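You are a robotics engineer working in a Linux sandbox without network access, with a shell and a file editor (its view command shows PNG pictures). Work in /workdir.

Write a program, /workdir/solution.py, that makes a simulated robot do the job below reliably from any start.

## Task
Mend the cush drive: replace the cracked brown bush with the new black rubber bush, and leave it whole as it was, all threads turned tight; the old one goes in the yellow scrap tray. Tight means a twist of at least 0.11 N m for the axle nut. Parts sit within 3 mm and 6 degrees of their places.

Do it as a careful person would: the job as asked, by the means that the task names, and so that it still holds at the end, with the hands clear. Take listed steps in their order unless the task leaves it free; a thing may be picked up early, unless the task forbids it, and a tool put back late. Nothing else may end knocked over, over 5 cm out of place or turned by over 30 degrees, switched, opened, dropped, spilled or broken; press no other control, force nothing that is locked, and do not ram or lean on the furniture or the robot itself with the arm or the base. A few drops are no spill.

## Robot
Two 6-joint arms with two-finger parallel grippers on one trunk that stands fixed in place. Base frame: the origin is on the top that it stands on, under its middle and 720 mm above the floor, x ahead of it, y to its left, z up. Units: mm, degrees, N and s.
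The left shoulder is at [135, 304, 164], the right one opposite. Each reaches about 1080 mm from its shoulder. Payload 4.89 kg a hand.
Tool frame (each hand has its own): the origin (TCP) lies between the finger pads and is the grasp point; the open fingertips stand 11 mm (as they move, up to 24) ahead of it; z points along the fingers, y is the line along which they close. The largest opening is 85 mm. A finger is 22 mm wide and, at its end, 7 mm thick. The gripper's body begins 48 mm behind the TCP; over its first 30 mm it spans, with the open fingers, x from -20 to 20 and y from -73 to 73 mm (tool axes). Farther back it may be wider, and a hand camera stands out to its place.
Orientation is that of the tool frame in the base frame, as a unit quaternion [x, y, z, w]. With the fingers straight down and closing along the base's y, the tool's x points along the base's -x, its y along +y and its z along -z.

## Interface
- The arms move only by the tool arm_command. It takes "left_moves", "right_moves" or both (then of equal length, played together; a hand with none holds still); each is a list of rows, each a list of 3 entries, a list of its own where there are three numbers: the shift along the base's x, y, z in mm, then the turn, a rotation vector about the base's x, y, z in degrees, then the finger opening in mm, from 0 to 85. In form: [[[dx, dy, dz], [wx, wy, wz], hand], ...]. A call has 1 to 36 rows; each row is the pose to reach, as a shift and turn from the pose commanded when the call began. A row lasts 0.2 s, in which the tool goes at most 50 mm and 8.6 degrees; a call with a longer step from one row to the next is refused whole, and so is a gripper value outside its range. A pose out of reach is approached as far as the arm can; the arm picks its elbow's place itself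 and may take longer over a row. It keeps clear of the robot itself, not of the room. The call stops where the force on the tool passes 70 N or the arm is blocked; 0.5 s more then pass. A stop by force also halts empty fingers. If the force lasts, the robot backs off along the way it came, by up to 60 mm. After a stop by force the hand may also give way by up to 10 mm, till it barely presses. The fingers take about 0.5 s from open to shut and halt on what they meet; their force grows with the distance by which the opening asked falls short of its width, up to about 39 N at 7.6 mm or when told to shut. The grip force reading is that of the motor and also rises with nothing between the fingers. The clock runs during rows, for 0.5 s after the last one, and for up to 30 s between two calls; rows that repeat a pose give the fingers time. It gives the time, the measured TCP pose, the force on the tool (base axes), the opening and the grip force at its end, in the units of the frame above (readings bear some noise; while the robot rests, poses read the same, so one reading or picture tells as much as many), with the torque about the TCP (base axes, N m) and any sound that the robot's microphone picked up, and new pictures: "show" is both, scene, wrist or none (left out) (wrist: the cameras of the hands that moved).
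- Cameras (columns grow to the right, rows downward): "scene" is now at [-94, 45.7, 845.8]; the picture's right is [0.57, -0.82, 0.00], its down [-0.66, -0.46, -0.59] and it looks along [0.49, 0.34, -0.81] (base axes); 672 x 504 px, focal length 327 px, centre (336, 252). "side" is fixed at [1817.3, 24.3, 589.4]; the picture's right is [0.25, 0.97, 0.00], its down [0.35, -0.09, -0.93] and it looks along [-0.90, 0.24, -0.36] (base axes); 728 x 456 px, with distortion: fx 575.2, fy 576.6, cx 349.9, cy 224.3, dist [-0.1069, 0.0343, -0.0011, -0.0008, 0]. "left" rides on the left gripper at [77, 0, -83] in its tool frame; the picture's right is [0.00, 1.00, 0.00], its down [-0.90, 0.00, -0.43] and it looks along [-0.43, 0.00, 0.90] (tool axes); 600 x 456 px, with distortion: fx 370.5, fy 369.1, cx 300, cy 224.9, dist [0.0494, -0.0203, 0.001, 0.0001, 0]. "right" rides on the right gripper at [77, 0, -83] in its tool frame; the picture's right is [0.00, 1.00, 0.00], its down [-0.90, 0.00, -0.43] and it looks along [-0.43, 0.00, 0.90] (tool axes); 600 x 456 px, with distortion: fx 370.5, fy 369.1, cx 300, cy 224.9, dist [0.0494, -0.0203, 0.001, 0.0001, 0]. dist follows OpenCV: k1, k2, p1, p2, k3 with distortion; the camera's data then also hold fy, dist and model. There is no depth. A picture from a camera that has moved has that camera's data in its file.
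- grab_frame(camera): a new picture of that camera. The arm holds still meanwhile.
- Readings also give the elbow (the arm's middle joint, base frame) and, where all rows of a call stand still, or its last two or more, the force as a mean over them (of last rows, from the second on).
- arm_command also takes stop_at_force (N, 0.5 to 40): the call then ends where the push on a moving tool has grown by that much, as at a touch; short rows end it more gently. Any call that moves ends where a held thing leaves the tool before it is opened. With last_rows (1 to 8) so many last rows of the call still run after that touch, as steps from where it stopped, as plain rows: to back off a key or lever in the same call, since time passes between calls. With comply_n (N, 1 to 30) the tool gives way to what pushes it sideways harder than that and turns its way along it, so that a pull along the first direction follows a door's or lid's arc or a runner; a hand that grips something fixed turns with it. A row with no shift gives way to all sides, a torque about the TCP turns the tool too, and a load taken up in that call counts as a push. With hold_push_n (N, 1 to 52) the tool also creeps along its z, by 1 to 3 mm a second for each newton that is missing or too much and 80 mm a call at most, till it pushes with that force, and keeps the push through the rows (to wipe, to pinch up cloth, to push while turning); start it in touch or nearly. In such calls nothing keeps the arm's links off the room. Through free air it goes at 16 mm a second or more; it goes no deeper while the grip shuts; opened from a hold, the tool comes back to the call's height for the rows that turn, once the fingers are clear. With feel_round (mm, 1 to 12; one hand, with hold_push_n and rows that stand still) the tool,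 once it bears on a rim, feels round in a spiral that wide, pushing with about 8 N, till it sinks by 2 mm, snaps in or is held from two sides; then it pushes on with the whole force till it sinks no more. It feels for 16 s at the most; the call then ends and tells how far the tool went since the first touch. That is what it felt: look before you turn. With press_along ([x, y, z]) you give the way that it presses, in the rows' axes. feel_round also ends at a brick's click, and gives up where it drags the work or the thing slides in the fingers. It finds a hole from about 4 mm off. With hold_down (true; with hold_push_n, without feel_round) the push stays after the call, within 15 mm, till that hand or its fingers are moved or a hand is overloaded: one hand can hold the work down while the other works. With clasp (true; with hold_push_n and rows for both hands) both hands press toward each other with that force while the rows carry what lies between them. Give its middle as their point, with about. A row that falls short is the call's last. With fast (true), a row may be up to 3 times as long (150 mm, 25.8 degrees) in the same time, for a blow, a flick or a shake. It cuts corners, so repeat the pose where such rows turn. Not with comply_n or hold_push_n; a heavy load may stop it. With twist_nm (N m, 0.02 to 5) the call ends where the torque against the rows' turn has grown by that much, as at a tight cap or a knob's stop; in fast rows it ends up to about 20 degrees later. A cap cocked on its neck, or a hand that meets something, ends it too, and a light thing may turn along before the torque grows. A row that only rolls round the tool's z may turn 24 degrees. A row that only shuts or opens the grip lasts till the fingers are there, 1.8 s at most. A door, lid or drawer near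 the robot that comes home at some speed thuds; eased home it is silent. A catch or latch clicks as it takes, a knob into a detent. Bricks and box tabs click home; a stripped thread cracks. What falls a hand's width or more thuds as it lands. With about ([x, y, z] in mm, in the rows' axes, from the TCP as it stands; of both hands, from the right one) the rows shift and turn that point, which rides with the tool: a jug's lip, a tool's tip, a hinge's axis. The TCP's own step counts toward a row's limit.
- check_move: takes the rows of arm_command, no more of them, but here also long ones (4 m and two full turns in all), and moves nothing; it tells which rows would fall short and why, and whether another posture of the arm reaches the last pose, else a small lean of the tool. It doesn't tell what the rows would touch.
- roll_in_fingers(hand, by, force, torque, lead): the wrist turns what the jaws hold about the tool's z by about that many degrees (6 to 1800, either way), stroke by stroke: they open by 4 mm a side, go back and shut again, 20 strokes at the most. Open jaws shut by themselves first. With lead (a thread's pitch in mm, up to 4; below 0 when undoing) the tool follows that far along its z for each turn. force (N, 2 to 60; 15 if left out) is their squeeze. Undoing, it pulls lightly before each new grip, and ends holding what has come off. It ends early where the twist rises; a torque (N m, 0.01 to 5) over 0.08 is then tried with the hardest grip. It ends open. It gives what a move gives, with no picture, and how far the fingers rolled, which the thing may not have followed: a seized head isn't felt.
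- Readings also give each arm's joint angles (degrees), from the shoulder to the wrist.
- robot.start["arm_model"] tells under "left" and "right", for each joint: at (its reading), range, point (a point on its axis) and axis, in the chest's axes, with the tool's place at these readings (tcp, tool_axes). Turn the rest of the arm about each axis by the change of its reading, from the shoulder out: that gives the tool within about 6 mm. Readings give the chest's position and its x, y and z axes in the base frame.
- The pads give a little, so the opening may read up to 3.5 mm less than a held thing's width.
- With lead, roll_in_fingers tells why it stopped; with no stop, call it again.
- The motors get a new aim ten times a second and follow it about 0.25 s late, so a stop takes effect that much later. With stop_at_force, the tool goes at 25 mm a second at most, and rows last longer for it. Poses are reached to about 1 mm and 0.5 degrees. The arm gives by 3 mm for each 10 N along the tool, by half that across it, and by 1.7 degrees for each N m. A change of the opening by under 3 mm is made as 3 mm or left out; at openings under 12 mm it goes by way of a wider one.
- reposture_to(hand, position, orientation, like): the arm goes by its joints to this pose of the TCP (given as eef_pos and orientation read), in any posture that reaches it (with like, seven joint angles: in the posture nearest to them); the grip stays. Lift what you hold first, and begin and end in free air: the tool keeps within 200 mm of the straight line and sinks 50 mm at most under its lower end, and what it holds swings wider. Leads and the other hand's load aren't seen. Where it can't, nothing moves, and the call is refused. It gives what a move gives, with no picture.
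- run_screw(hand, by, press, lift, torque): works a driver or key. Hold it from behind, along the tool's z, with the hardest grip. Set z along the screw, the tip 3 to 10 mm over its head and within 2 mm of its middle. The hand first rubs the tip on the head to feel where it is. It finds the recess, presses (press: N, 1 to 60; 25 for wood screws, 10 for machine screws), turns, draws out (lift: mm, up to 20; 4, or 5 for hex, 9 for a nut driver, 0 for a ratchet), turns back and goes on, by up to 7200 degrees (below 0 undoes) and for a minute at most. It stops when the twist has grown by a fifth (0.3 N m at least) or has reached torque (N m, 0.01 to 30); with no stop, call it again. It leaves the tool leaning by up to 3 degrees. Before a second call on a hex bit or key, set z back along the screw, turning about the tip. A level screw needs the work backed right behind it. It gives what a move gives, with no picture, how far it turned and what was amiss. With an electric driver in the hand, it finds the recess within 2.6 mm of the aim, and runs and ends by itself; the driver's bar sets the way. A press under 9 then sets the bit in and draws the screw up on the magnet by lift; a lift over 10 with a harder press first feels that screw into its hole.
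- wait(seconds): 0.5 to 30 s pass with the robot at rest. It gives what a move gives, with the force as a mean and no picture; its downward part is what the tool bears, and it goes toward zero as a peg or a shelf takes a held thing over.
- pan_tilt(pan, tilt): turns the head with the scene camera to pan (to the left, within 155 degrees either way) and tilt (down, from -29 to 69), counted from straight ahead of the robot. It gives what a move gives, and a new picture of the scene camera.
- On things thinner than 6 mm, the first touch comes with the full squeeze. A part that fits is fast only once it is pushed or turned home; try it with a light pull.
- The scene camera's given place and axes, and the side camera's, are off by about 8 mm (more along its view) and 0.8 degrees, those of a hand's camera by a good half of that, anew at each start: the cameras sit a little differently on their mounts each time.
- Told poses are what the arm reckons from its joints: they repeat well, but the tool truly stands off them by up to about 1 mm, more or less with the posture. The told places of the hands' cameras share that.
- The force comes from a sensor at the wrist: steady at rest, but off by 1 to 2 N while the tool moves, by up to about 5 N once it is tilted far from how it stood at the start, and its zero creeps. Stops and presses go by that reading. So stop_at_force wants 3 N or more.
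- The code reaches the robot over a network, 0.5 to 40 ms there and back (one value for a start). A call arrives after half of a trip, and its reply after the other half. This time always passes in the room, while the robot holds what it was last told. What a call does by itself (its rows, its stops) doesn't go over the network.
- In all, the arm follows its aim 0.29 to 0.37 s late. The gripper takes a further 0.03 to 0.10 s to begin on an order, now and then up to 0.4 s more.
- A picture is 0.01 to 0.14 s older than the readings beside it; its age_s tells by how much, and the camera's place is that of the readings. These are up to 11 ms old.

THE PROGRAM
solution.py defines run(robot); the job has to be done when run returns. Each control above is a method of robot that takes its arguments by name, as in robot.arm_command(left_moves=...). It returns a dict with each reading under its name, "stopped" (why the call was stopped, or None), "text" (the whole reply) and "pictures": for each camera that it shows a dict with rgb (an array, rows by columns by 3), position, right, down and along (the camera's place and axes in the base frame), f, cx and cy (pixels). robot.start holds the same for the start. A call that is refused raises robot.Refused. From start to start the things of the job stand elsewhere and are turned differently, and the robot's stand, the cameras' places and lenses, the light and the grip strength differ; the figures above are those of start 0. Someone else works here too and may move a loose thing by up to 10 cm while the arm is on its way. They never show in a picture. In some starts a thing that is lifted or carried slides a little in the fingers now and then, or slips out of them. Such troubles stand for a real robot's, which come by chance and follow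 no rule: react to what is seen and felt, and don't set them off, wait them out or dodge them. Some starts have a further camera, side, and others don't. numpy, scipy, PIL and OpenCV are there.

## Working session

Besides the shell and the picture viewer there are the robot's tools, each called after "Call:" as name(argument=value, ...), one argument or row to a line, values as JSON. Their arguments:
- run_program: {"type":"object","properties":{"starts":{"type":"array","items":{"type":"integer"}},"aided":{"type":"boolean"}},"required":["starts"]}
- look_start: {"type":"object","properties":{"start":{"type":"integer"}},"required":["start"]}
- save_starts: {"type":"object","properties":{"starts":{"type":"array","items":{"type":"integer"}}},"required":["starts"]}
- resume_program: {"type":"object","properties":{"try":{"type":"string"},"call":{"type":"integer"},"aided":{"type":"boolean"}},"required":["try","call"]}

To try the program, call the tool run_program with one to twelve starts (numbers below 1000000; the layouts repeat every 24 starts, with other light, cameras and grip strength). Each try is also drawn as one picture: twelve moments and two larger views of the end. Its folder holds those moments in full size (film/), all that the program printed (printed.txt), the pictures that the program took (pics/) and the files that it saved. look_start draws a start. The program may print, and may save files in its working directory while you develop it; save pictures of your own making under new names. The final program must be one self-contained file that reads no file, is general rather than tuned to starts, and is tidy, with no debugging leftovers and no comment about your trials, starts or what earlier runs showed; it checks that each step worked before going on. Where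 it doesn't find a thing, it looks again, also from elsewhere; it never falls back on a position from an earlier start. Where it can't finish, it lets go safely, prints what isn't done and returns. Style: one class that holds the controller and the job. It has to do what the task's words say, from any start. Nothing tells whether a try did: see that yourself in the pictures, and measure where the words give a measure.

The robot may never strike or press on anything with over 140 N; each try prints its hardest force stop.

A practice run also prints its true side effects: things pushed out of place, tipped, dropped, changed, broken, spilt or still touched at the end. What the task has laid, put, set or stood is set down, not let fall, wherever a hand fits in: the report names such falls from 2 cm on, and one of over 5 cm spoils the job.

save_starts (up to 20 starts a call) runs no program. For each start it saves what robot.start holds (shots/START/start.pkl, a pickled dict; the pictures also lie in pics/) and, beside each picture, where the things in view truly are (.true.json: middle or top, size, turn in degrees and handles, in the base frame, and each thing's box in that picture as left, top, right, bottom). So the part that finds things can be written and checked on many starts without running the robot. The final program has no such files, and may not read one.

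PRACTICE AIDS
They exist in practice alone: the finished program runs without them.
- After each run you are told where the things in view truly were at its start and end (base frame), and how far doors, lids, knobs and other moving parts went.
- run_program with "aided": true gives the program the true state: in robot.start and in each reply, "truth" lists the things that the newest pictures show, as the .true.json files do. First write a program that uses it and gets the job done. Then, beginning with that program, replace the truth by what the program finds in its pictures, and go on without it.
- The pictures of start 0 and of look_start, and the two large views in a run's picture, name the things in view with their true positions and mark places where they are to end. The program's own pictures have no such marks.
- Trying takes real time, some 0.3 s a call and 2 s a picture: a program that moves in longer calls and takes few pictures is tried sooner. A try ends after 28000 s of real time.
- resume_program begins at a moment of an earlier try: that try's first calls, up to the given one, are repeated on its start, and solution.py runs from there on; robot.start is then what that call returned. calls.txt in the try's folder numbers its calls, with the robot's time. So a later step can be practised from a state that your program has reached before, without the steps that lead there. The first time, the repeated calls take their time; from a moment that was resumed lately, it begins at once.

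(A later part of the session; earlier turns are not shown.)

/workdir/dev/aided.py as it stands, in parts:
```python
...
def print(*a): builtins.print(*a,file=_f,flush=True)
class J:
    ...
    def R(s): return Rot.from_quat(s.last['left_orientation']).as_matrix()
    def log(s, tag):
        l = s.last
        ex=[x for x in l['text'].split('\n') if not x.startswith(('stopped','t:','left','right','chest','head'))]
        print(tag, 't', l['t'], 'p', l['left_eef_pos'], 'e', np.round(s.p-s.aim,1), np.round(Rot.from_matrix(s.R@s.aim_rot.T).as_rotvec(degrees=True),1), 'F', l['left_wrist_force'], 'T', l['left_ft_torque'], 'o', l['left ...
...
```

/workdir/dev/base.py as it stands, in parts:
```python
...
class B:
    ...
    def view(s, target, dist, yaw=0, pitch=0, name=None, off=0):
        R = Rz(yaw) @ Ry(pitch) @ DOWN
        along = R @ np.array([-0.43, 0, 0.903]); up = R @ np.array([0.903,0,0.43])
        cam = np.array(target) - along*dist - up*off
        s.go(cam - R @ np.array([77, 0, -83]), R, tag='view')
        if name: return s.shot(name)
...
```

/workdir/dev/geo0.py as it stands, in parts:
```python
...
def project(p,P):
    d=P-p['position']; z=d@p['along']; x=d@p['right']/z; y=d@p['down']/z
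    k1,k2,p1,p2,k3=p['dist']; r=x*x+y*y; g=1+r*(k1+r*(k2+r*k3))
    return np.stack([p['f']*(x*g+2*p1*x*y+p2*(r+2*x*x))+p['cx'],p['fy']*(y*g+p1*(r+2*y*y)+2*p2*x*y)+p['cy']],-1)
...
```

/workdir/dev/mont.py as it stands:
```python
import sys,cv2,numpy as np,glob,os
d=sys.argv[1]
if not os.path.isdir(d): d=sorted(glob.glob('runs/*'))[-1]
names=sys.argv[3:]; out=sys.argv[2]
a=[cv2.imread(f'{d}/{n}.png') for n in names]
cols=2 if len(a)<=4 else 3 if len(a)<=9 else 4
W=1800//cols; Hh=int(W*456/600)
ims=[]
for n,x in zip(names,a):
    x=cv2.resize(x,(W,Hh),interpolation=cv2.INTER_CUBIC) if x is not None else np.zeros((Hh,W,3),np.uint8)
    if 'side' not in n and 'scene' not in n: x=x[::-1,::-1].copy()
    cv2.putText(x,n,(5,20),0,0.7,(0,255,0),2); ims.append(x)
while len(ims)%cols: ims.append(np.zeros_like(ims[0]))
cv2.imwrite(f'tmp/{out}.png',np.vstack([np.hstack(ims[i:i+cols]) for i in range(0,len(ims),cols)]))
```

View /workdir/tmp/a.png

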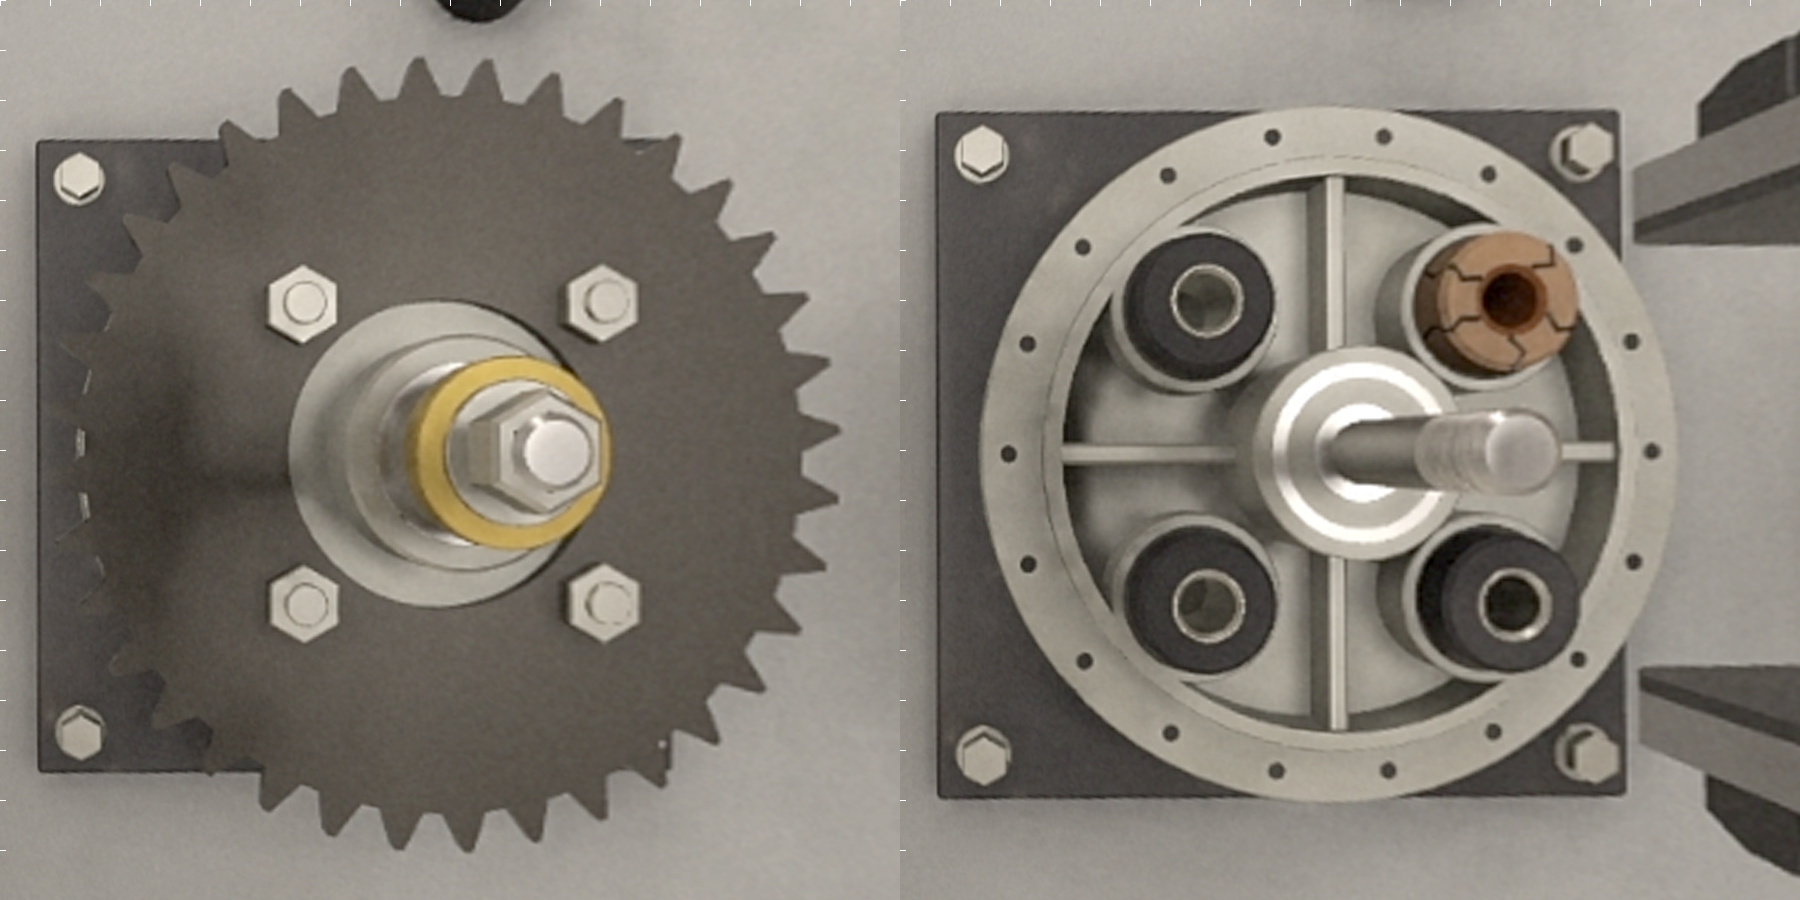

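```bash
cd /workdir; cat > dev/vis.py <<'EOF'
import numpy as np, cv2, pickle
from types import SimpleNamespace as Record
from scipy.spatial.transform import Rotation

def turn(*rotvec): return Rotation.from_rotvec(rotvec, degrees=True).as_matrix()
def polar(radius, degrees):
    a = np.radians(degrees)
    return np.stack([radius*np.cos(a), radius*np.sin(a)], -1)
def outline(corners, per_side=1):
    sides = np.roll(corners, -1, 0) - corners
    share = (np.arange(per_side)+.5)/per_side
    points = (corners[:,None] + share[:,None]*sides[:,None]).reshape(-1,2)
    along = np.repeat(sides/np.linalg.norm(sides,axis=1,keepdims=True), per_side, 0)
    return points, along
def circle(r, n=None):
    n = n or int(np.clip(4*r, 24, 72)); a=np.arange(n)*360/n
    return polar(r,a), polar(1,a+90)
def hexagon(flats, phase=30, n=5):
    return outline(polar(flats/np.sqrt(3), np.arange(6)*60+phase), n)
def square(side, n=20):
    return outline(polar(side/np.sqrt(2), np.arange(4)*90+45), n)
def teeth(count, root, tip, root_half, tip_half, phase):
    a = (np.arange(count)[:,None]*360/count + phase + [-root_half,-tip_half,tip_half,root_half]).ravel()
    return outline(polar(np.tile([root,tip,tip,root],count), a), 1)
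def prism(shape, low, high, bore=None, at=(0,0), seen=True):
    return Record(shape=shape, low=low, high=high, bore=bore, at=np.array(at,float), seen=seen)
def radius_at(shape, angle):
    p = shape[0]
    return np.interp(angle, np.arctan2(p[:,1],p[:,0]), np.hypot(*p.T), period=2*np.pi)

def make_view(pic, tcp, R, opening):
    grey = cv2.GaussianBlur(pic['rgb'].astype(np.float32), (0,0), 0.8)
    gx, gy = cv2.Sobel(grey,-1,1,0)/8, cv2.Sobel(grey,-1,0,1)/8
    xx, yy, xy = (gx*gx).mean(2), (gy*gy).mean(2), (gx*gy).mean(2)
    floor = 1.5 + 4*np.median(xx+yy)
    field = np.dstack([xx-yy, 2*xy])/(xx+yy+floor)[...,None]
    return Record(rgb=pic['rgb'], eye=np.array(pic['position'],float), axes=np.array([pic['right'],pic['down'],pic['along']],float),
        focal=np.array([pic['f'],pic.get('fy',pic['f'])]), centre=np.array([pic['cx'],pic['cy']]), dist=np.array(pic.get('dist',np.zeros(5)),float),
        tensor=np.dstack([xx,yy,xy]), field=field.astype(np.float32), floor=floor, tcp=tcp, R=R, opening=opening)
def load(f):
    d=pickle.load(open(f,'rb')); v=make_view(d['pic'],d['tcp'],d['R'],d['opening']); v.truth=d['truth']; v.name=f; return v

def eye(view, mount): return view.eye + mount[:3]@view.axes
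def project(view, P, mount):
    q = (P-eye(view,mount)) @ (turn(*mount[3:])@view.axes).T
    z = np.maximum(q[...,2], 1)
    x, y = np.clip(q[...,0]/z,-1.3,1.3), np.clip(q[...,1]/z,-1.3,1.3)
    k1,k2,p1,p2,k3 = view.dist; r=x*x+y*y; g=1+r*(k1+r*(k2+r*k3))
    return np.stack([x*g+2*p1*x*y+p2*(r+2*x*x), y*g+p1*(r+2*y*y)+2*p2*x*y],-1)*view.focal+view.centre
def unproject(view, px, z, mount):
    K=np.array([[view.focal[0],0,view.centre[0]],[0,view.focal[1],view.centre[1]],[0,0,1]])
    n=cv2.undistortPoints(np.array(px,float).reshape(1,1,2),K,view.dist).ravel()
    ray=np.append(n,1)@(turn(*mount[3:])@view.axes); e=eye(view,mount)
    return e+ray*(z-e[2])/ray[2]
def in_sight(view, px, mount):
    h,w=view.rgb.shape[:2]
    half=view.opening/2
    tips=project(view, view.tcp+np.array([[11,-half,tip(view.opening)],[11,half,tip(view.opening)]])@view.R.T, mount)
    u,v=px[...,0],px[...,1]
    return (u>3)&(u<w-4)&(v>3)&(v<h-4)&((v<tips[:,1].min()-6)|((u>tips[0,0]+4)&(u<tips[1,0]-4)))
def tip(opening): return np.interp(opening,[20,32,45,60,85],[24,23.4,21.6,18.8,10.9])

def model_edges(model, camera, least=0.008):
    """camera in the model's frame. returns points, tangents, ids"""
    P,T,I=[],[],[]
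    for k,s in enumerate(model):
        if not s.seen: continue
        for j,(shape,sign) in enumerate(((s.shape,1),(s.bore,-1))):
            if shape is None: continue
            xy,al=shape; xy=xy+s.at; n=len(xy)
            off=sign*((camera[0]-xy[:,0])*al[:,1]-(camera[1]-xy[:,1])*al[:,0])
            facing=off>0
            far=np.linalg.norm(camera-[*s.at,s.high])
            wide=off*(s.high-s.low)/far**2>least
            for e,(z,cap) in enumerate(((s.high,camera[2]>s.high),(s.low,camera[2]<s.low))):
                keep=(~facing|wide|(sign<0)) if cap else (wide if sign<0 else facing)
                idx=np.nonzero(keep)[0]
                P.append(np.c_[xy[idx],np.full(len(idx),z)]); T.append(np.c_[al[idx],np.zeros(len(idx))]); I+= [(k,j,e,i) for i in idx]
            if sign>0 and s.high-s.low>6.5 and n<100:
                flips=np.nonzero(facing!=np.roll(facing,-1))[0]
                for i in flips:
                    i2=(i+1)%n
                    m=xy[i] if abs(off[i])<abs(off[i2]) else xy[i2]
                    slope=np.hypot(*(camera[:2]-m))/far
                    c=int((s.high-s.low)*slope/1.5)
                    if c<2: continue
                    z=s.low+(np.arange(c)+.5)/c*(s.high-s.low)
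                    P.append(np.c_[np.tile(m,(c,1)),z]); T.append(np.tile([0,0,1.],(c,1))); I+=[(k,0,2,i)]*c
    P,T,I=np.vstack(P),np.vstack(T),np.array(I)
    ray=camera-P; ray/=np.linalg.norm(ray,axis=1,keepdims=True)
    rz=np.where(np.abs(ray[:,2])<1e-3,1e-3,ray[:,2])
    free=np.ones(len(P),bool)
    for s in model:
        a,b=(s.low+.1-P[:,2])/rz,(s.high-.1-P[:,2])/rz
        span=np.hypot(*(P[:,:2]-s.at).T)+np.hypot(*s.shape[0].T).max()+s.high-s.low
        a,b=np.maximum(np.minimum(a,b),0),np.minimum(np.maximum(a,b),4*span)
        q=(P[:,:2]-s.at)[:,None]+(a[:,None]+(b-a)[:,None]*np.linspace(0,1,9)**2)[...,None]*ray[:,None,:2]
        r,ang=np.hypot(q[...,0],q[...,1]),np.arctan2(q[...,1],q[...,0])
        ins=r<radius_at(s.shape,ang)-.25
        if s.bore is not None: ins&=r>radius_at(s.bore,ang)+.25
        free&=~(ins.any(1)&(b>a))
    return P[free],T[free],I[free]
def edges(view, model, pos, rot, mount):
    P,T,I=model_edges(model,(eye(view,mount)-pos)@rot)
    px=project(view,P@rot.T+pos,mount); d=project(view,(P+.1*T)@rot.T+pos,mount)-px
    nrm=np.c_[d[:,1],-d[:,0]]/(np.linalg.norm(d,axis=1,keepdims=True)+1e-9)
    ok=in_sight(view,px,mount)
    return P[ok],px[ok],nrm[ok],I[ok],ok.mean()
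def sample(img,px,how=cv2.INTER_LINEAR):
    return cv2.remap(img,np.ascontiguousarray(px,np.float32).reshape(len(px),-1,2),None,how,borderMode=cv2.BORDER_REPLICATE)
def doubled(n): return np.c_[n[:,0]**2-n[:,1]**2,2*n[:,0]*n[:,1]]
def score(view,model,pos,rot,mount):
    P,px,n,I,share=edges(view,model,pos,rot,mount)
    if len(P)<10: return 0.
    return float((sample(view.field,px)[:,0]*doubled(n)).sum(1).mean())*min(1,share/.6)
def slide(view,model,pos,rot,mount,reach):
    P,px,n,I,share=edges(view,model,pos,rot,mount)
    if len(P)<10: return 0.,pos
    mid=pos+rot@P.mean(0); c=project(view,mid,mount)
    r=int(reach*view.focal[0]/((mid-view.eye)@view.axes[2]))+1
    ij=np.round(px).astype(int); lo=ij.min(0); w,h=ij.max(0)-lo+1
    t=np.zeros((h,w,2),np.float32); np.add.at(t,(ij[:,1]-lo[1],ij[:,0]-lo[0]),doubled(n)/len(n))
    f=cv2.copyMakeBorder(view.field,r,r,r,r,cv2.BORDER_CONSTANT)[lo[1]:lo[1]+h+2*r,lo[0]:lo[0]+w+2*r]
    _,best,_,at=cv2.minMaxLoc(cv2.matchTemplate(f,t,cv2.TM_CCORR))
    return best*min(1,share/.6), pos+unproject(view,c+np.array(at)-r,mid[2],mount)-mid
def measure(view,model,pos,rot,mount,window):
    P,px,n,I,_=edges(view,model,pos,rot,mount)
    if not len(P): return P,px,n,np.zeros(0),I
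    s=np.arange(-window-.5,window+.6,.5)
    J=sample(view.tensor,px[:,None]+s[:,None]*n[:,None],cv2.INTER_CUBIC)
    g=J[...,0]*n[:,:1]**2+J[...,1]*n[:,1:]**2+2*J[...,2]*n[:,:1]*n[:,1:]
    g=np.sqrt(np.maximum(g,1e-6))
    peak=(g[:,1:-1]>=g[:,:-2])&(g[:,1:-1]>g[:,2:])
    val=np.where(peak,np.sqrt(g[:,1:-1])*np.exp(-(s[1:-1]/window)**2),0)
    k=val.argmax(1)+1; i=np.arange(len(k))
    a,b,c=g[i,k-1],g[i,k],g[i,k+1]
    off=s[k]+.25*np.clip((a-c)/np.minimum(a-2*b+c,-1e-6),-1,1)
    w=(val.max(1)>0)*(b*b/(J[i,k,0]+J[i,k,1]+3*view.floor).clip(b*b))**2
    return P,px+off[:,None]*n,n,w,I
def solve(residual,x,weights,prior,scale):
    for _ in range(3):
        r=residual(x); J=np.stack([(residual(x+.01*e)-r)/.01 for e in np.eye(len(x))],1)
        w=weights/(1+(r/scale)**2)
        x=x-np.linalg.solve(J.T@(J*w[:,None])+np.diag(prior),J.T@(w*r)+prior*x)
    return x
def refine(views,model,pos,rot,mount,free,windows=(4,2.5,1.5),calibrate=False,first=None):
    free=list(free)
    for window in windows:
        obs=first or [measure(v,model,pos,rot,mount,window) for v in views]; first=None
        def unpack(x):
            d=np.zeros(6); d[free]=x[:len(free)]
            return pos+d[:3],turn(*d[3:])@rot,(x[len(free):] if calibrate else mount)
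        def residual(x):
            p,r,m=unpack(x)
            return np.concatenate([((project(v,o[0]@r.T+p,m)-o[1])*o[2]).sum(1) for v,o in zip(views,obs)])
        x=np.zeros(len(free)); prior=np.full(len(free),.01)
        if calibrate: x=np.r_[x,mount]; prior=np.r_[prior,[.1]*3,[8]*3]
        pos,rot,mount=unpack(solve(residual,x,np.concatenate([o[3] for o in obs]),prior,window/3))
    return pos,rot,mount
def draw(view,model,pos,rot,mount,zoom=3,half=None):
    P,px,n,I,_=edges(view,model,pos,rot,mount)
    c=(px.min(0)+px.max(0))/2; half=half or int((px.max(0)-px.min(0)).max()/2+10)
    M=np.array([[zoom,0,(half-c[0])*zoom],[0,zoom,(half-c[1])*zoom]])
    im=cv2.warpAffine(view.rgb[:,:,::-1].copy(),M,(int(2*half*zoom),)*2,flags=cv2.INTER_CUBIC); im=(255*(im/255.)**.7).astype(np.uint8)
    for p in px: cv2.circle(im,tuple(np.round((M@[*p,1])*4).astype(int)),4,(0,0,255),-1,cv2.LINE_AA,2)
    return im
EOF
cat > dev/geo1.py <<'EOF'
import sys; sys.path.insert(0,'dev')
from vis import *
import glob,time
G=dict(root=68,tip=75,rh=3.3,th=0.8,ph=-2,s0=68,s1=72,af=13,n1=77,fr=29,f1=73,pl=160,p1=6,bx=70,br=6.5,b1=7.5,baf=10,b2=12)
def stack(g):
    m=[prism(teeth(36,g['root'],g['tip'],g['rh'],g['th'],g['ph']),g['s0'],g['s1']),
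       prism(circle(g['fr']),g['s1'],g['f1']), prism(circle(22),g['f1'],77,seen=False), prism(circle(11.5),77,89,seen=False),
       prism(circle(16),89,96), prism(circle(10),96,109,seen=False), prism(circle(68),6,46,seen=False), prism(square(g['pl']),0,g['p1'])]
    for a in (45,135,225,315):
        m.append(prism(hexagon(g['af'],n=3),g['s1'],g['n1'],at=polar(40,a)))
        m.append(prism(circle(g['br']),g['p1'],g['b1'],at=polar(g['bx']*2**.5,a)))
        m.append(prism(hexagon(g['baf'],n=3),g['b1'],g['b2'],at=polar(g['bx']*2**.5,a),seen=False))
    return m
if __name__=='__main__':
    v=load('runs/011_start1/04_cal0.pkl'); m=stack(G); mount=np.zeros(6); pos=np.array([700,375,0.]); rot=np.eye(3)
    t=time.time(); s,pos=slide(v,m,pos,rot,mount,15); print(s,pos,time.time()-t)
    pos,rot,_=refine([v],m,pos,rot,mount,[0,1,2,5]); print(pos,score(v,m,pos,rot,mount),time.time()-t)
    cv2.imwrite('tmp/a.png',draw(v,m,pos,rot,mount,4))
EOF
python3 dev/geo1.py
```

```text
0.42526206374168396 [ 6.97043864e+02  3.74440780e+02 -1.42108547e-14] 0.050959110260009766
[695.72790923 374.87325553   1.74340202] 0.48266927631481443 0.17055177688598633
```

View /workdir/tmp/a.png

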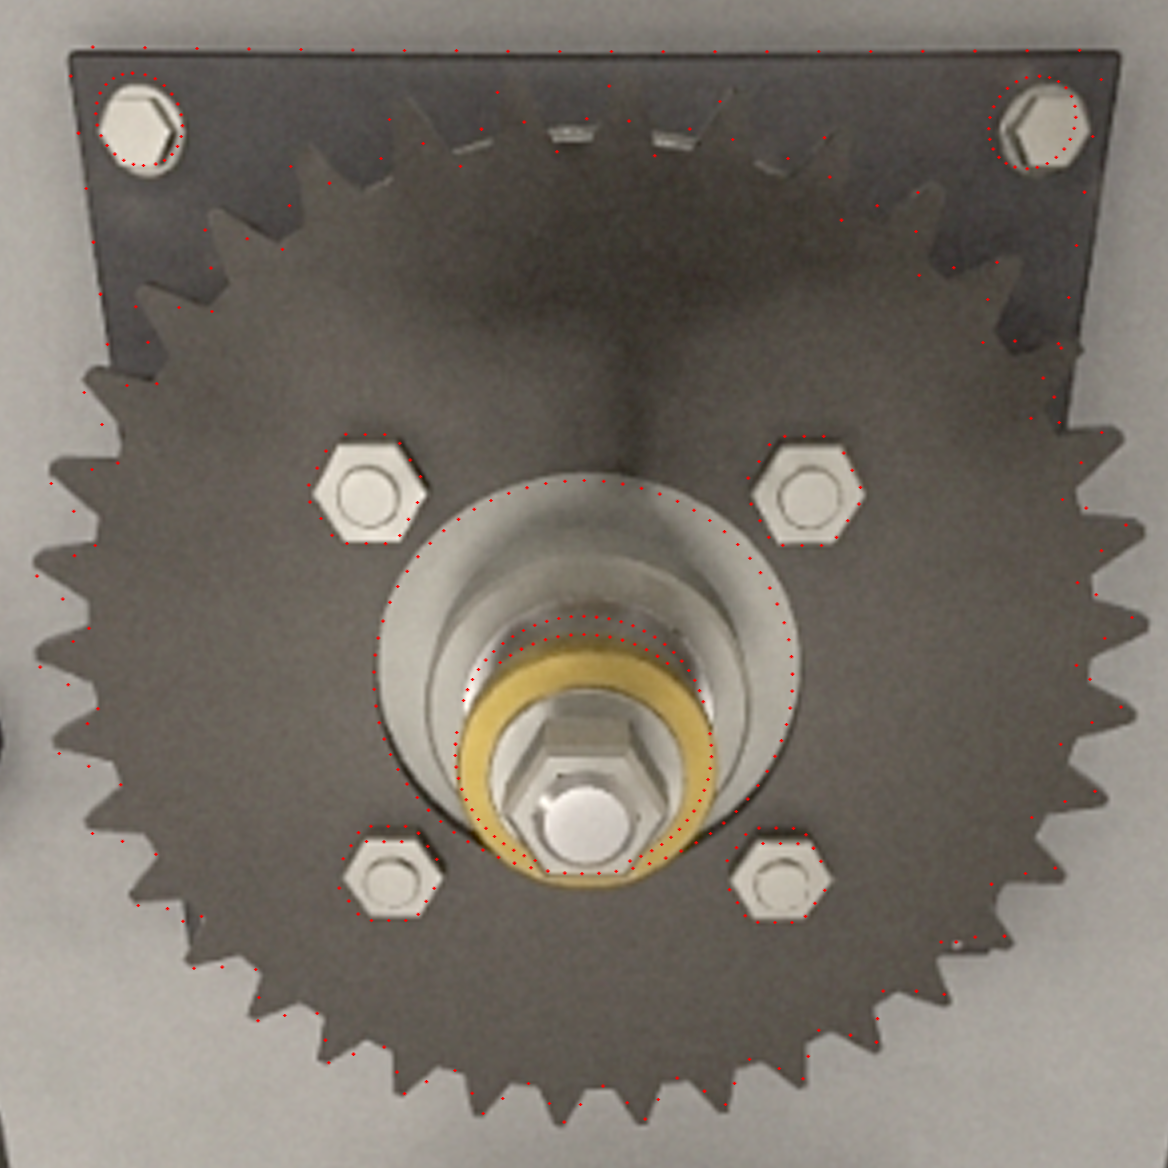

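```bash
cd /workdir; cat > dev/geo2.py <<'EOF'
import sys; sys.path.insert(0,'dev')
from vis import *
v=load('runs/011_start1/26_hover_carrier.pkl'); print([t for t in v.truth if 'carr' in t['name']], v.tcp)
mount=np.zeros(6)
g=v.rgb.mean(2).astype(np.float32)
best=[]
for dx in np.arange(-6,6.1,1):
  for dy in np.arange(-3,3.1,1):
    a=np.arange(720)/2
    P=np.c_[polar(74,a)+[440+dx,370+dy],np.full(720,25.)]
    s=sample(g,project(v,P,mount))[:,0]; F=np.fft.rfft(s); k=20+np.abs(F[20:60]).argmax(); best.append((abs(F[k]),k,dx,dy,np.degrees(-np.angle(-F[k]))/k))
print(sorted(best)[-3:])
EOF
python3 dev/geo2.py; python3 dev/mont.py runs/006_start0 a carrier_side low carrier_parked obl
```

```text
[{'name': 'sprocket carrier', 'centre': [441.0, 371.0, 18.0], 'size': [150.0, 150.0, 36.0], 'yaw': 0.0, 'tilt': 0, 'foot_top_z': [0.0, 36.0]}] [441.  371.1  95.6]
[(np.float32(9756.699), np.int64(36), np.float64(0.0), np.float64(1.0), np.float64(-3.5881029764811196)), (np.float32(9772.033), np.int64(36), np.float64(-1.0), np.float64(0.0), np.float64(-3.3352222442626953)), (np.float32(10337.122), np.int64(36), np.float64(-1.0), np.float64(1.0), np.float64(-3.505308575100369))]
```

View /workdir/tmp/a.png

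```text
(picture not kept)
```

```bash
cd /workdir; cat > dev/geo3.py <<'EOF'
import sys; sys.path.insert(0,'dev')
from vis import *
import glob,time
G=dict(root=68,tip=75.5,rh=3.3,th=0.8,ph=-3.4,s0=64,s1=68,af=13,n1=73,fr=29.3,pl=160,p1=6,bx=70,br=6.8,b1=8,wr=16,sr=40)
def stack(g):
    m=[prism(teeth(36,g['root'],g['tip'],g['rh'],g['th'],g['ph']),g['s0'],g['s1']),
       prism(circle(g['fr'],72),g['s1']-.01,g['s1']), prism(circle(22),g['s1'],77,seen=False), prism(circle(11.5),77,89,seen=False),
       prism(circle(g['wr'],64),95.99,96), prism(circle(10),96,109,seen=False), prism(circle(68),6,46,seen=False), prism(square(g['pl'],40),0,g['p1'])]
    for a in (45,135,225,315):
        m.append(prism(hexagon(g['af'],n=4),g['n1']-.01,g['n1'],at=polar(g['sr'],a)))
        m.append(prism(circle(g['br'],24),g['b1']-.01,g['b1'],at=polar(g['bx']*2**.5,a)))
    return m
def points(model,I):
    out=np.zeros((len(I),3))
    for k in np.unique(I[:,0]):
        s=model[k]
        for j,sh in enumerate((s.shape,s.bore)):
            m=(I[:,0]==k)&(I[:,1]==j)
            if m.any():
                out[m,:2]=sh[0][I[m,3]]+s.at; out[m,2]=np.where(I[m,2]==0,s.high,s.low)
    return out
def joint(runs,G,build,keys,windows,freecam=True,prior=0.01):
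    for window in windows:
        m=build(G)
        for r in runs:
            r.obs=[measure(v,m,r.pos,r.rot,r.mount,window) for v in r.views]
            r.obs=[tuple(a[o[4][:,2]<2] for a in o) for o in r.obs]
        def res(r,m,x):
            rot=turn(0,0,x[2])@r.rot; pos=r.pos+[x[0],x[1],0]; mo=r.mount+x[3:]
            return np.concatenate([((project(v,points(m,o[4])@rot.T+pos,mo)-o[1])*o[2]).sum(1) for v,o in zip(r.views,r.obs)])
        n=len(keys); N=n+9*len(runs); A=np.zeros((N,N)); b=np.zeros(N); ms=[build({**G,k:G[k]+.01}) for k in keys]; tot=[]
        for i,r in enumerate(runs):
            r0=res(r,m,np.zeros(9)); J=np.stack([(res(r,q,np.zeros(9))-r0)/.01 for q in ms]+[(res(r,m,.01*e)-r0)/.01 for e in np.eye(9)],1)
            w=np.concatenate([o[3] for o in r.obs])/(1+(r0/(window/3))**2); idx=np.r_[np.arange(n),n+9*i+np.arange(9)]
            A[np.ix_(idx,idx)]+=J.T@(J*w[:,None]); b[idx]+=J.T@(w*r0); tot.append(np.sqrt((w*r0*r0).sum()/w.sum()))
            k=n+9*i+3+np.arange(6); pr=np.array([.1]*3+[8]*3) if freecam else np.full(6,1e9); A[k,k]+=pr; b[k]+=pr*r.mount*freecam
        x=-np.linalg.solve(A+prior*np.eye(N),b)
        for k,d in zip(keys,x): G[k]+=d
        for i,r in enumerate(runs):
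            d=x[n+9*i:n+9*i+9]; r.pos=r.pos+[d[0],d[1],0]; r.rot=turn(0,0,d[2])@r.rot; r.mount=r.mount+d[3:]
        print(window,round(np.mean(tot),3),{k:round(float(G[k]),2) for k in keys})
if __name__=='__main__':
    runs=[]; m=stack(G)
    for s in range(1,13):
        vs=[load(f) for f in sorted(glob.glob(f'runs/011_start{s}/0[2-5]*.pkl'))]
        H=np.array([*[t for t in vs[2].truth if 'carrier' in t['name']][0]['centre'][:2],0.]); mount=np.zeros(6); first=[]
        for v in vs:
            sc,p=slide(v,m,H,np.eye(3),mount,15); p,r,_=refine([v],m,p,np.eye(3),mount,[0,1,2,5]); first.append(measure(v,m,p,r,mount,2))
        pos,rot,mount=refine(vs,m,H,np.eye(3),mount,[0,1,5],(20,4,2.5,1.5),True,first)
        print(s,np.round(pos-H,2),np.round(mount,2),[round(score(v,m,pos,rot,mount),2) for v in vs])
        runs.append(Record(views=vs,pos=pos,rot=np.eye(3),mount=mount,H=H,s=s))
    joint(runs,G,stack,[k for k in G if k not in('ph',)]+['ph'],[3,3,2.5,2,2,1.5,1.5,1.5])
    for r in runs: print(r.s,np.round(r.pos-r.H,2),np.round(Rotation.from_matrix(r.rot).as_rotvec(degrees=True)[2],2),np.round(r.mount,2),[round(score(v,stack(G),r.pos,r.rot,r.mount),2) for v in r.views])
    print(np.mean([r.mount for r in runs],0))
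    pickle.dump({r.s:(r.pos,r.mount) for r in runs},open('tmp/mounts.pkl','wb'))
    r=runs[0]; cv2.imwrite('tmp/a.png',np.hstack([draw(v,stack(G),r.pos,r.rot,r.mount,2.6,170) for v in r.views[1:3]]))
EOF
time python3 dev/geo3.py
```

```text
1 [-0.38 -1.12  0.  ] [-0.06  0.5   7.17  0.1   0.41  0.22] [0.84, 0.79, 0.78, 0.8]
2 [1.43 0.5  0.  ] [ 3.83 -0.86  6.77  0.04  0.15  0.3 ] [0.86, 0.83, 0.82, 0.84]
3 [ 1.67 -0.73  0.  ] [ 1.84 -0.41 10.19 -0.24 -0.05  0.44] [0.84, 0.77, 0.79, 0.8]
4 [-1.    0.56  0.  ] [-3.34  3.59 -6.05 -0.73  0.42 -0.41] [0.86, 0.83, 0.8, 0.83]
5 [-0.31  1.06  0.  ] [-2.28 -4.17  3.88 -0.02  0.17  0.12] [0.85, 0.81, 0.78, 0.8]
6 [ 0.94 -0.05  0.  ] [-5.86 -1.85 -4.34  0.03  0.6   0.02] [0.85, 0.81, 0.81, 0.79]
7 [ 0.59 -0.73  0.  ] [ 2.27  0.24  5.12  0.32 -0.22 -0.16] [0.86, 0.84, 0.8, 0.81]
8 [-1.05 -0.6   0.  ] [-0.81 -0.96 -2.11  0.24 -0.07  0.01] [0.85, 0.81, 0.83, 0.84]
9 [-0.81 -0.81  0.  ] [-1.92  2.11 -6.   -0.16  0.13 -0.14] [0.83, 0.78, 0.75, 0.77]
10 [-0.62 -0.41  0.  ] [-3.33  4.68  0.78 -0.4   0.26 -0.08] [0.87, 0.82, 0.79, 0.77]
11 [-0.46 -0.04  0.  ] [-0.98  0.48 -0.72  0.1   0.26 -0.15] [0.87, 0.83, 0.8, 0.83]
12 [0.41 0.51 0.  ] [ 4.95  4.3  -0.48 -0.59 -0.17 -0.18] [0.86, 0.82, 0.79, 0.81]
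3 0.704 {'root': 69.45, 'tip': 76.76, 'rh': 3.31, 'th': 0.71, 's0': 65.23, 's1': 66.0, 'af': 12.65, 'n1': 71.38, 'fr': 29.64, 'pl': 159.94, 'p1': 6.54, 'bx': 69.26, 'br': 6.4, 'b1': 8.91, 'wr': 15.91, 'sr': 39.91, 'ph': -3.24}
3 0.396 {'root': 69.59, 'tip': 76.97, 'rh': 3.32, 'th': 0.67, 's0': 65.14, 's1': 65.54, 'af': 12.65, 'n1': 71.08, 'fr': 29.68, 'pl': 159.98, 'p1': 6.44, 'bx': 69.0, 'br': 6.36, 'b1': 8.96, 'wr': 15.84, 'sr': 39.92, 'ph': -3.21}
2.5 0.34 {'root': 69.61, 'tip': 77.0, 'rh': 3.33, 'th': 0.65, 's0': 65.12, 's1': 65.45, 'af': 12.65, 'n1': 71.01, 'fr': 29.69, 'pl': 160.0, 'p1': 6.4, 'bx': 68.97, 'br': 6.35, 'b1': 8.77, 'wr': 15.82, 'sr': 39.93, 'ph': -3.21}
2 0.312 {'root': 69.61, 'tip': 77.0, 'rh': 3.34, 'th': 0.64, 's0': 65.06, 's1': 65.48, 'af': 12.65, 'n1': 70.99, 'fr': 29.72, 'pl': 160.0, 'p1': 6.4, 'bx': 68.97, 'br': 6.35, 'b1': 8.63, 'wr': 15.8, 'sr': 39.93, 'ph': -3.21}
2 0.31 {'root': 69.6, 'tip': 76.99, 'rh': 3.35, 'th': 0.62, 's0': 65.01, 's1': 65.51, 'af': 12.66, 'n1': 70.98, 'fr': 29.74, 'pl': 160.02, 'p1': 6.39, 'bx': 68.98, 'br': 6.35, 'b1': 8.54, 'wr': 15.8, 'sr': 39.94, 'ph': -3.21}
1.5 0.277 {'root': 69.59, 'tip': 76.98, 'rh': 3.34, 'th': 0.61, 's0': 64.96, 's1': 65.57, 'af': 12.66, 'n1': 70.98, 'fr': 29.78, 'pl': 160.04, 'p1': 6.38, 'bx': 68.99, 'br': 6.34, 'b1': 8.45, 'wr': 15.8, 'sr': 39.94, 'ph': -3.21}
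1.5 0.274 {'root': 69.58, 'tip': 76.97, 'rh': 3.35, 'th': 0.59, 's0': 64.93, 's1': 65.62, 'af': 12.66, 'n1': 70.97, 'fr': 29.81, 'pl': 160.05, 'p1': 6.37, 'bx': 69.0, 'br': 6.34, 'b1': 8.4, 'wr': 15.8, 'sr': 39.95, 'ph': -3.21}
1.5 0.272 {'root': 69.58, 'tip': 76.97, 'rh': 3.35, 'th': 0.58, 's0': 64.9, 's1': 65.66, 'af': 12.66, 'n1': 70.97, 'fr': 29.83, 'pl': 160.07, 'p1': 6.37, 'bx': 69.0, 'br': 6.34, 'b1': 8.37, 'wr': 15.8, 'sr': 39.95, 'ph': -3.21}
1 [-0.35 -1.18  0.  ] -0.34 [ 0.23 -0.22  7.01  0.19  0.5   0.08] [0.87, 0.89, 0.89, 0.9]
2 [1.46 0.46 0.  ] 0.32 [ 3.95 -1.65  6.67  0.14  0.18  0.24] [0.89, 0.93, 0.9, 0.91]
3 [ 1.7  -0.81  0.  ] 0.25 [ 1.74 -1.18 10.18 -0.15 -0.08  0.49] [0.88, 0.88, 0.88, 0.9]
4 [-1.05  0.6   0.  ] 0.76 [-5.33  1.73 -6.37 -0.37 -0.18  0.68] [0.88, 0.89, 0.88, 0.89]
5 [-0.32  1.03  0.  ] -0.13 [-2.2  -4.81  3.92  0.04  0.19  0.08] [0.87, 0.91, 0.9, 0.91]
6 [ 1.01 -0.04  0.  ] 0.08 [-5.92 -2.54 -4.31  0.1   0.6  -0.02] [0.87, 0.9, 0.89, 0.89]
7 [ 0.63 -0.69  0.  ] -0.12 [ 2.26 -0.32  5.25  0.37 -0.22 -0.19] [0.88, 0.92, 0.9, 0.91]
8 [-1.02 -0.61  0.  ] -0.52 [-0.79 -1.61 -1.94  0.31 -0.08  0.03] [0.86, 0.9, 0.89, 0.9]
9 [-0.79 -0.82  0.  ] -0.33 [-1.82  1.48 -6.03 -0.1   0.17 -0.22] [0.86, 0.88, 0.86, 0.88]
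10 [-0.6  -0.33  0.  ] -0.92 [-3.2   4.01  0.52 -0.32  0.29 -0.17] [0.9, 0.89, 0.9, 0.86]
11 [-0.44 -0.09  0.  ] -0.09 [-0.53 -0.26 -0.84  0.19  0.4  -0.37] [0.89, 0.91, 0.91, 0.9]
12 [0.46 0.52 0.  ] -0.76 [ 5.47  3.65 -0.49 -0.51 -0.02 -0.46] [0.89, 0.92, 0.89, 0.9]
[-0.51222721 -0.14377009  1.13129229 -0.00961667  0.14762059  0.01416786]
real	0m16.494s
user	0m19.839s
sys	0m0.713s
```

View /workdir/tmp/a.png

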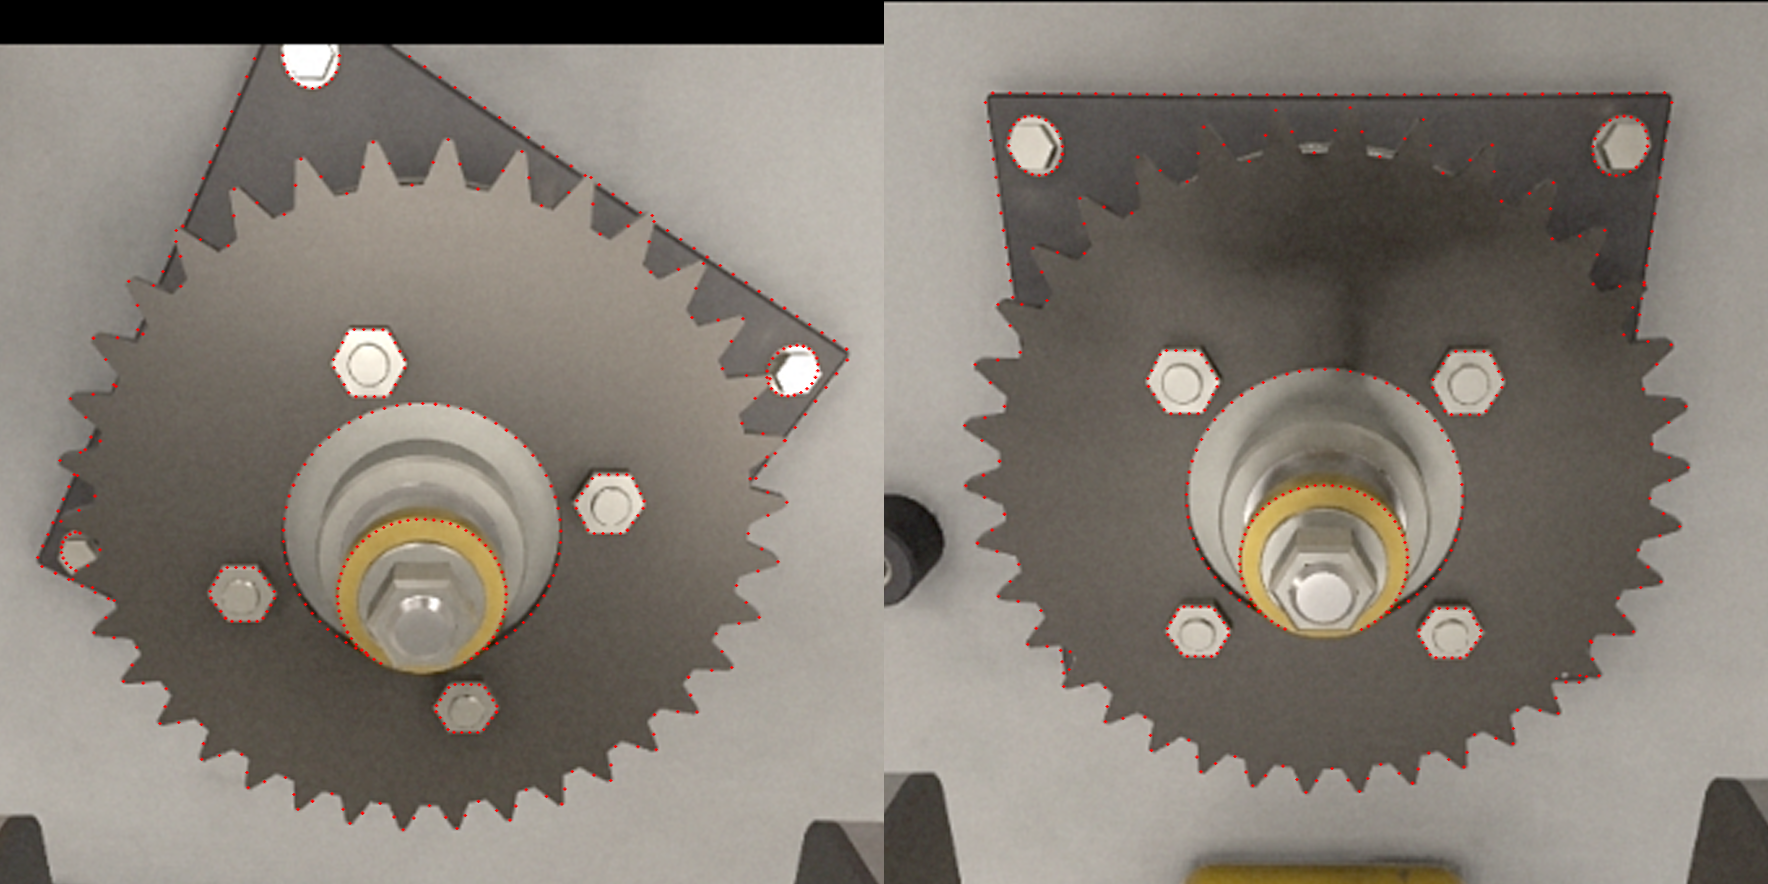

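```bash
cd /workdir; cat > dev/chk1.py <<'EOF'
import re,numpy as np,pickle
M=pickle.load(open('tmp/mounts.pkl','rb'))
for s in range(1,13):
    A=[];b=[]
    for l in open(f'runs/011_start{s}/log.txt'):
        m=re.match(r'(undo|jaws) t (\S+) p \[(.*?)\].*F \[(.*?)\].* o (\S+)',l)
        if m and float(m[5])<20 and float(m[2])<80:
            p=np.array(eval(m[3])); F=np.array(eval(m[4]))
            A.append(np.r_[p[:2]-M[s][0][:2],F[:2]])
    A=np.array(A); print(s,'tcp-vision',np.round(A[:,:2].mean(0),2),'F',np.round(A[:,2:].mean(0),2))
EOF
python3 dev/chk1.py
```

```text
1 tcp-vision [0.55 0.8 ] F [ 0.86 -1.74]
2 tcp-vision [-1.44 -0.22] F [ 0.13 -0.38]
3 tcp-vision [-1.07 -0.44] F [ 3.52 -4.97]
4 tcp-vision [ 0.95 -0.7 ] F [-0.78 -0.39]
5 tcp-vision [ 0.54 -1.23] F [ 1.43 -1.63]
6 tcp-vision [-0.89  0.04] F [-0.04 -0.02]
7 tcp-vision [-0.54  0.66] F [-0.    0.07]
8 tcp-vision [0.99 0.93] F [-0.73  1.28]
9 tcp-vision [0.64 1.62] F [-1.24  2.37]
10 tcp-vision [0.33 1.14] F [-0.77  3.09]
11 tcp-vision [ 0.62 -0.07] F [ 0.81 -1.4 ]
12 tcp-vision [-0.46 -0.62] F [-0.16 -0.45]
```

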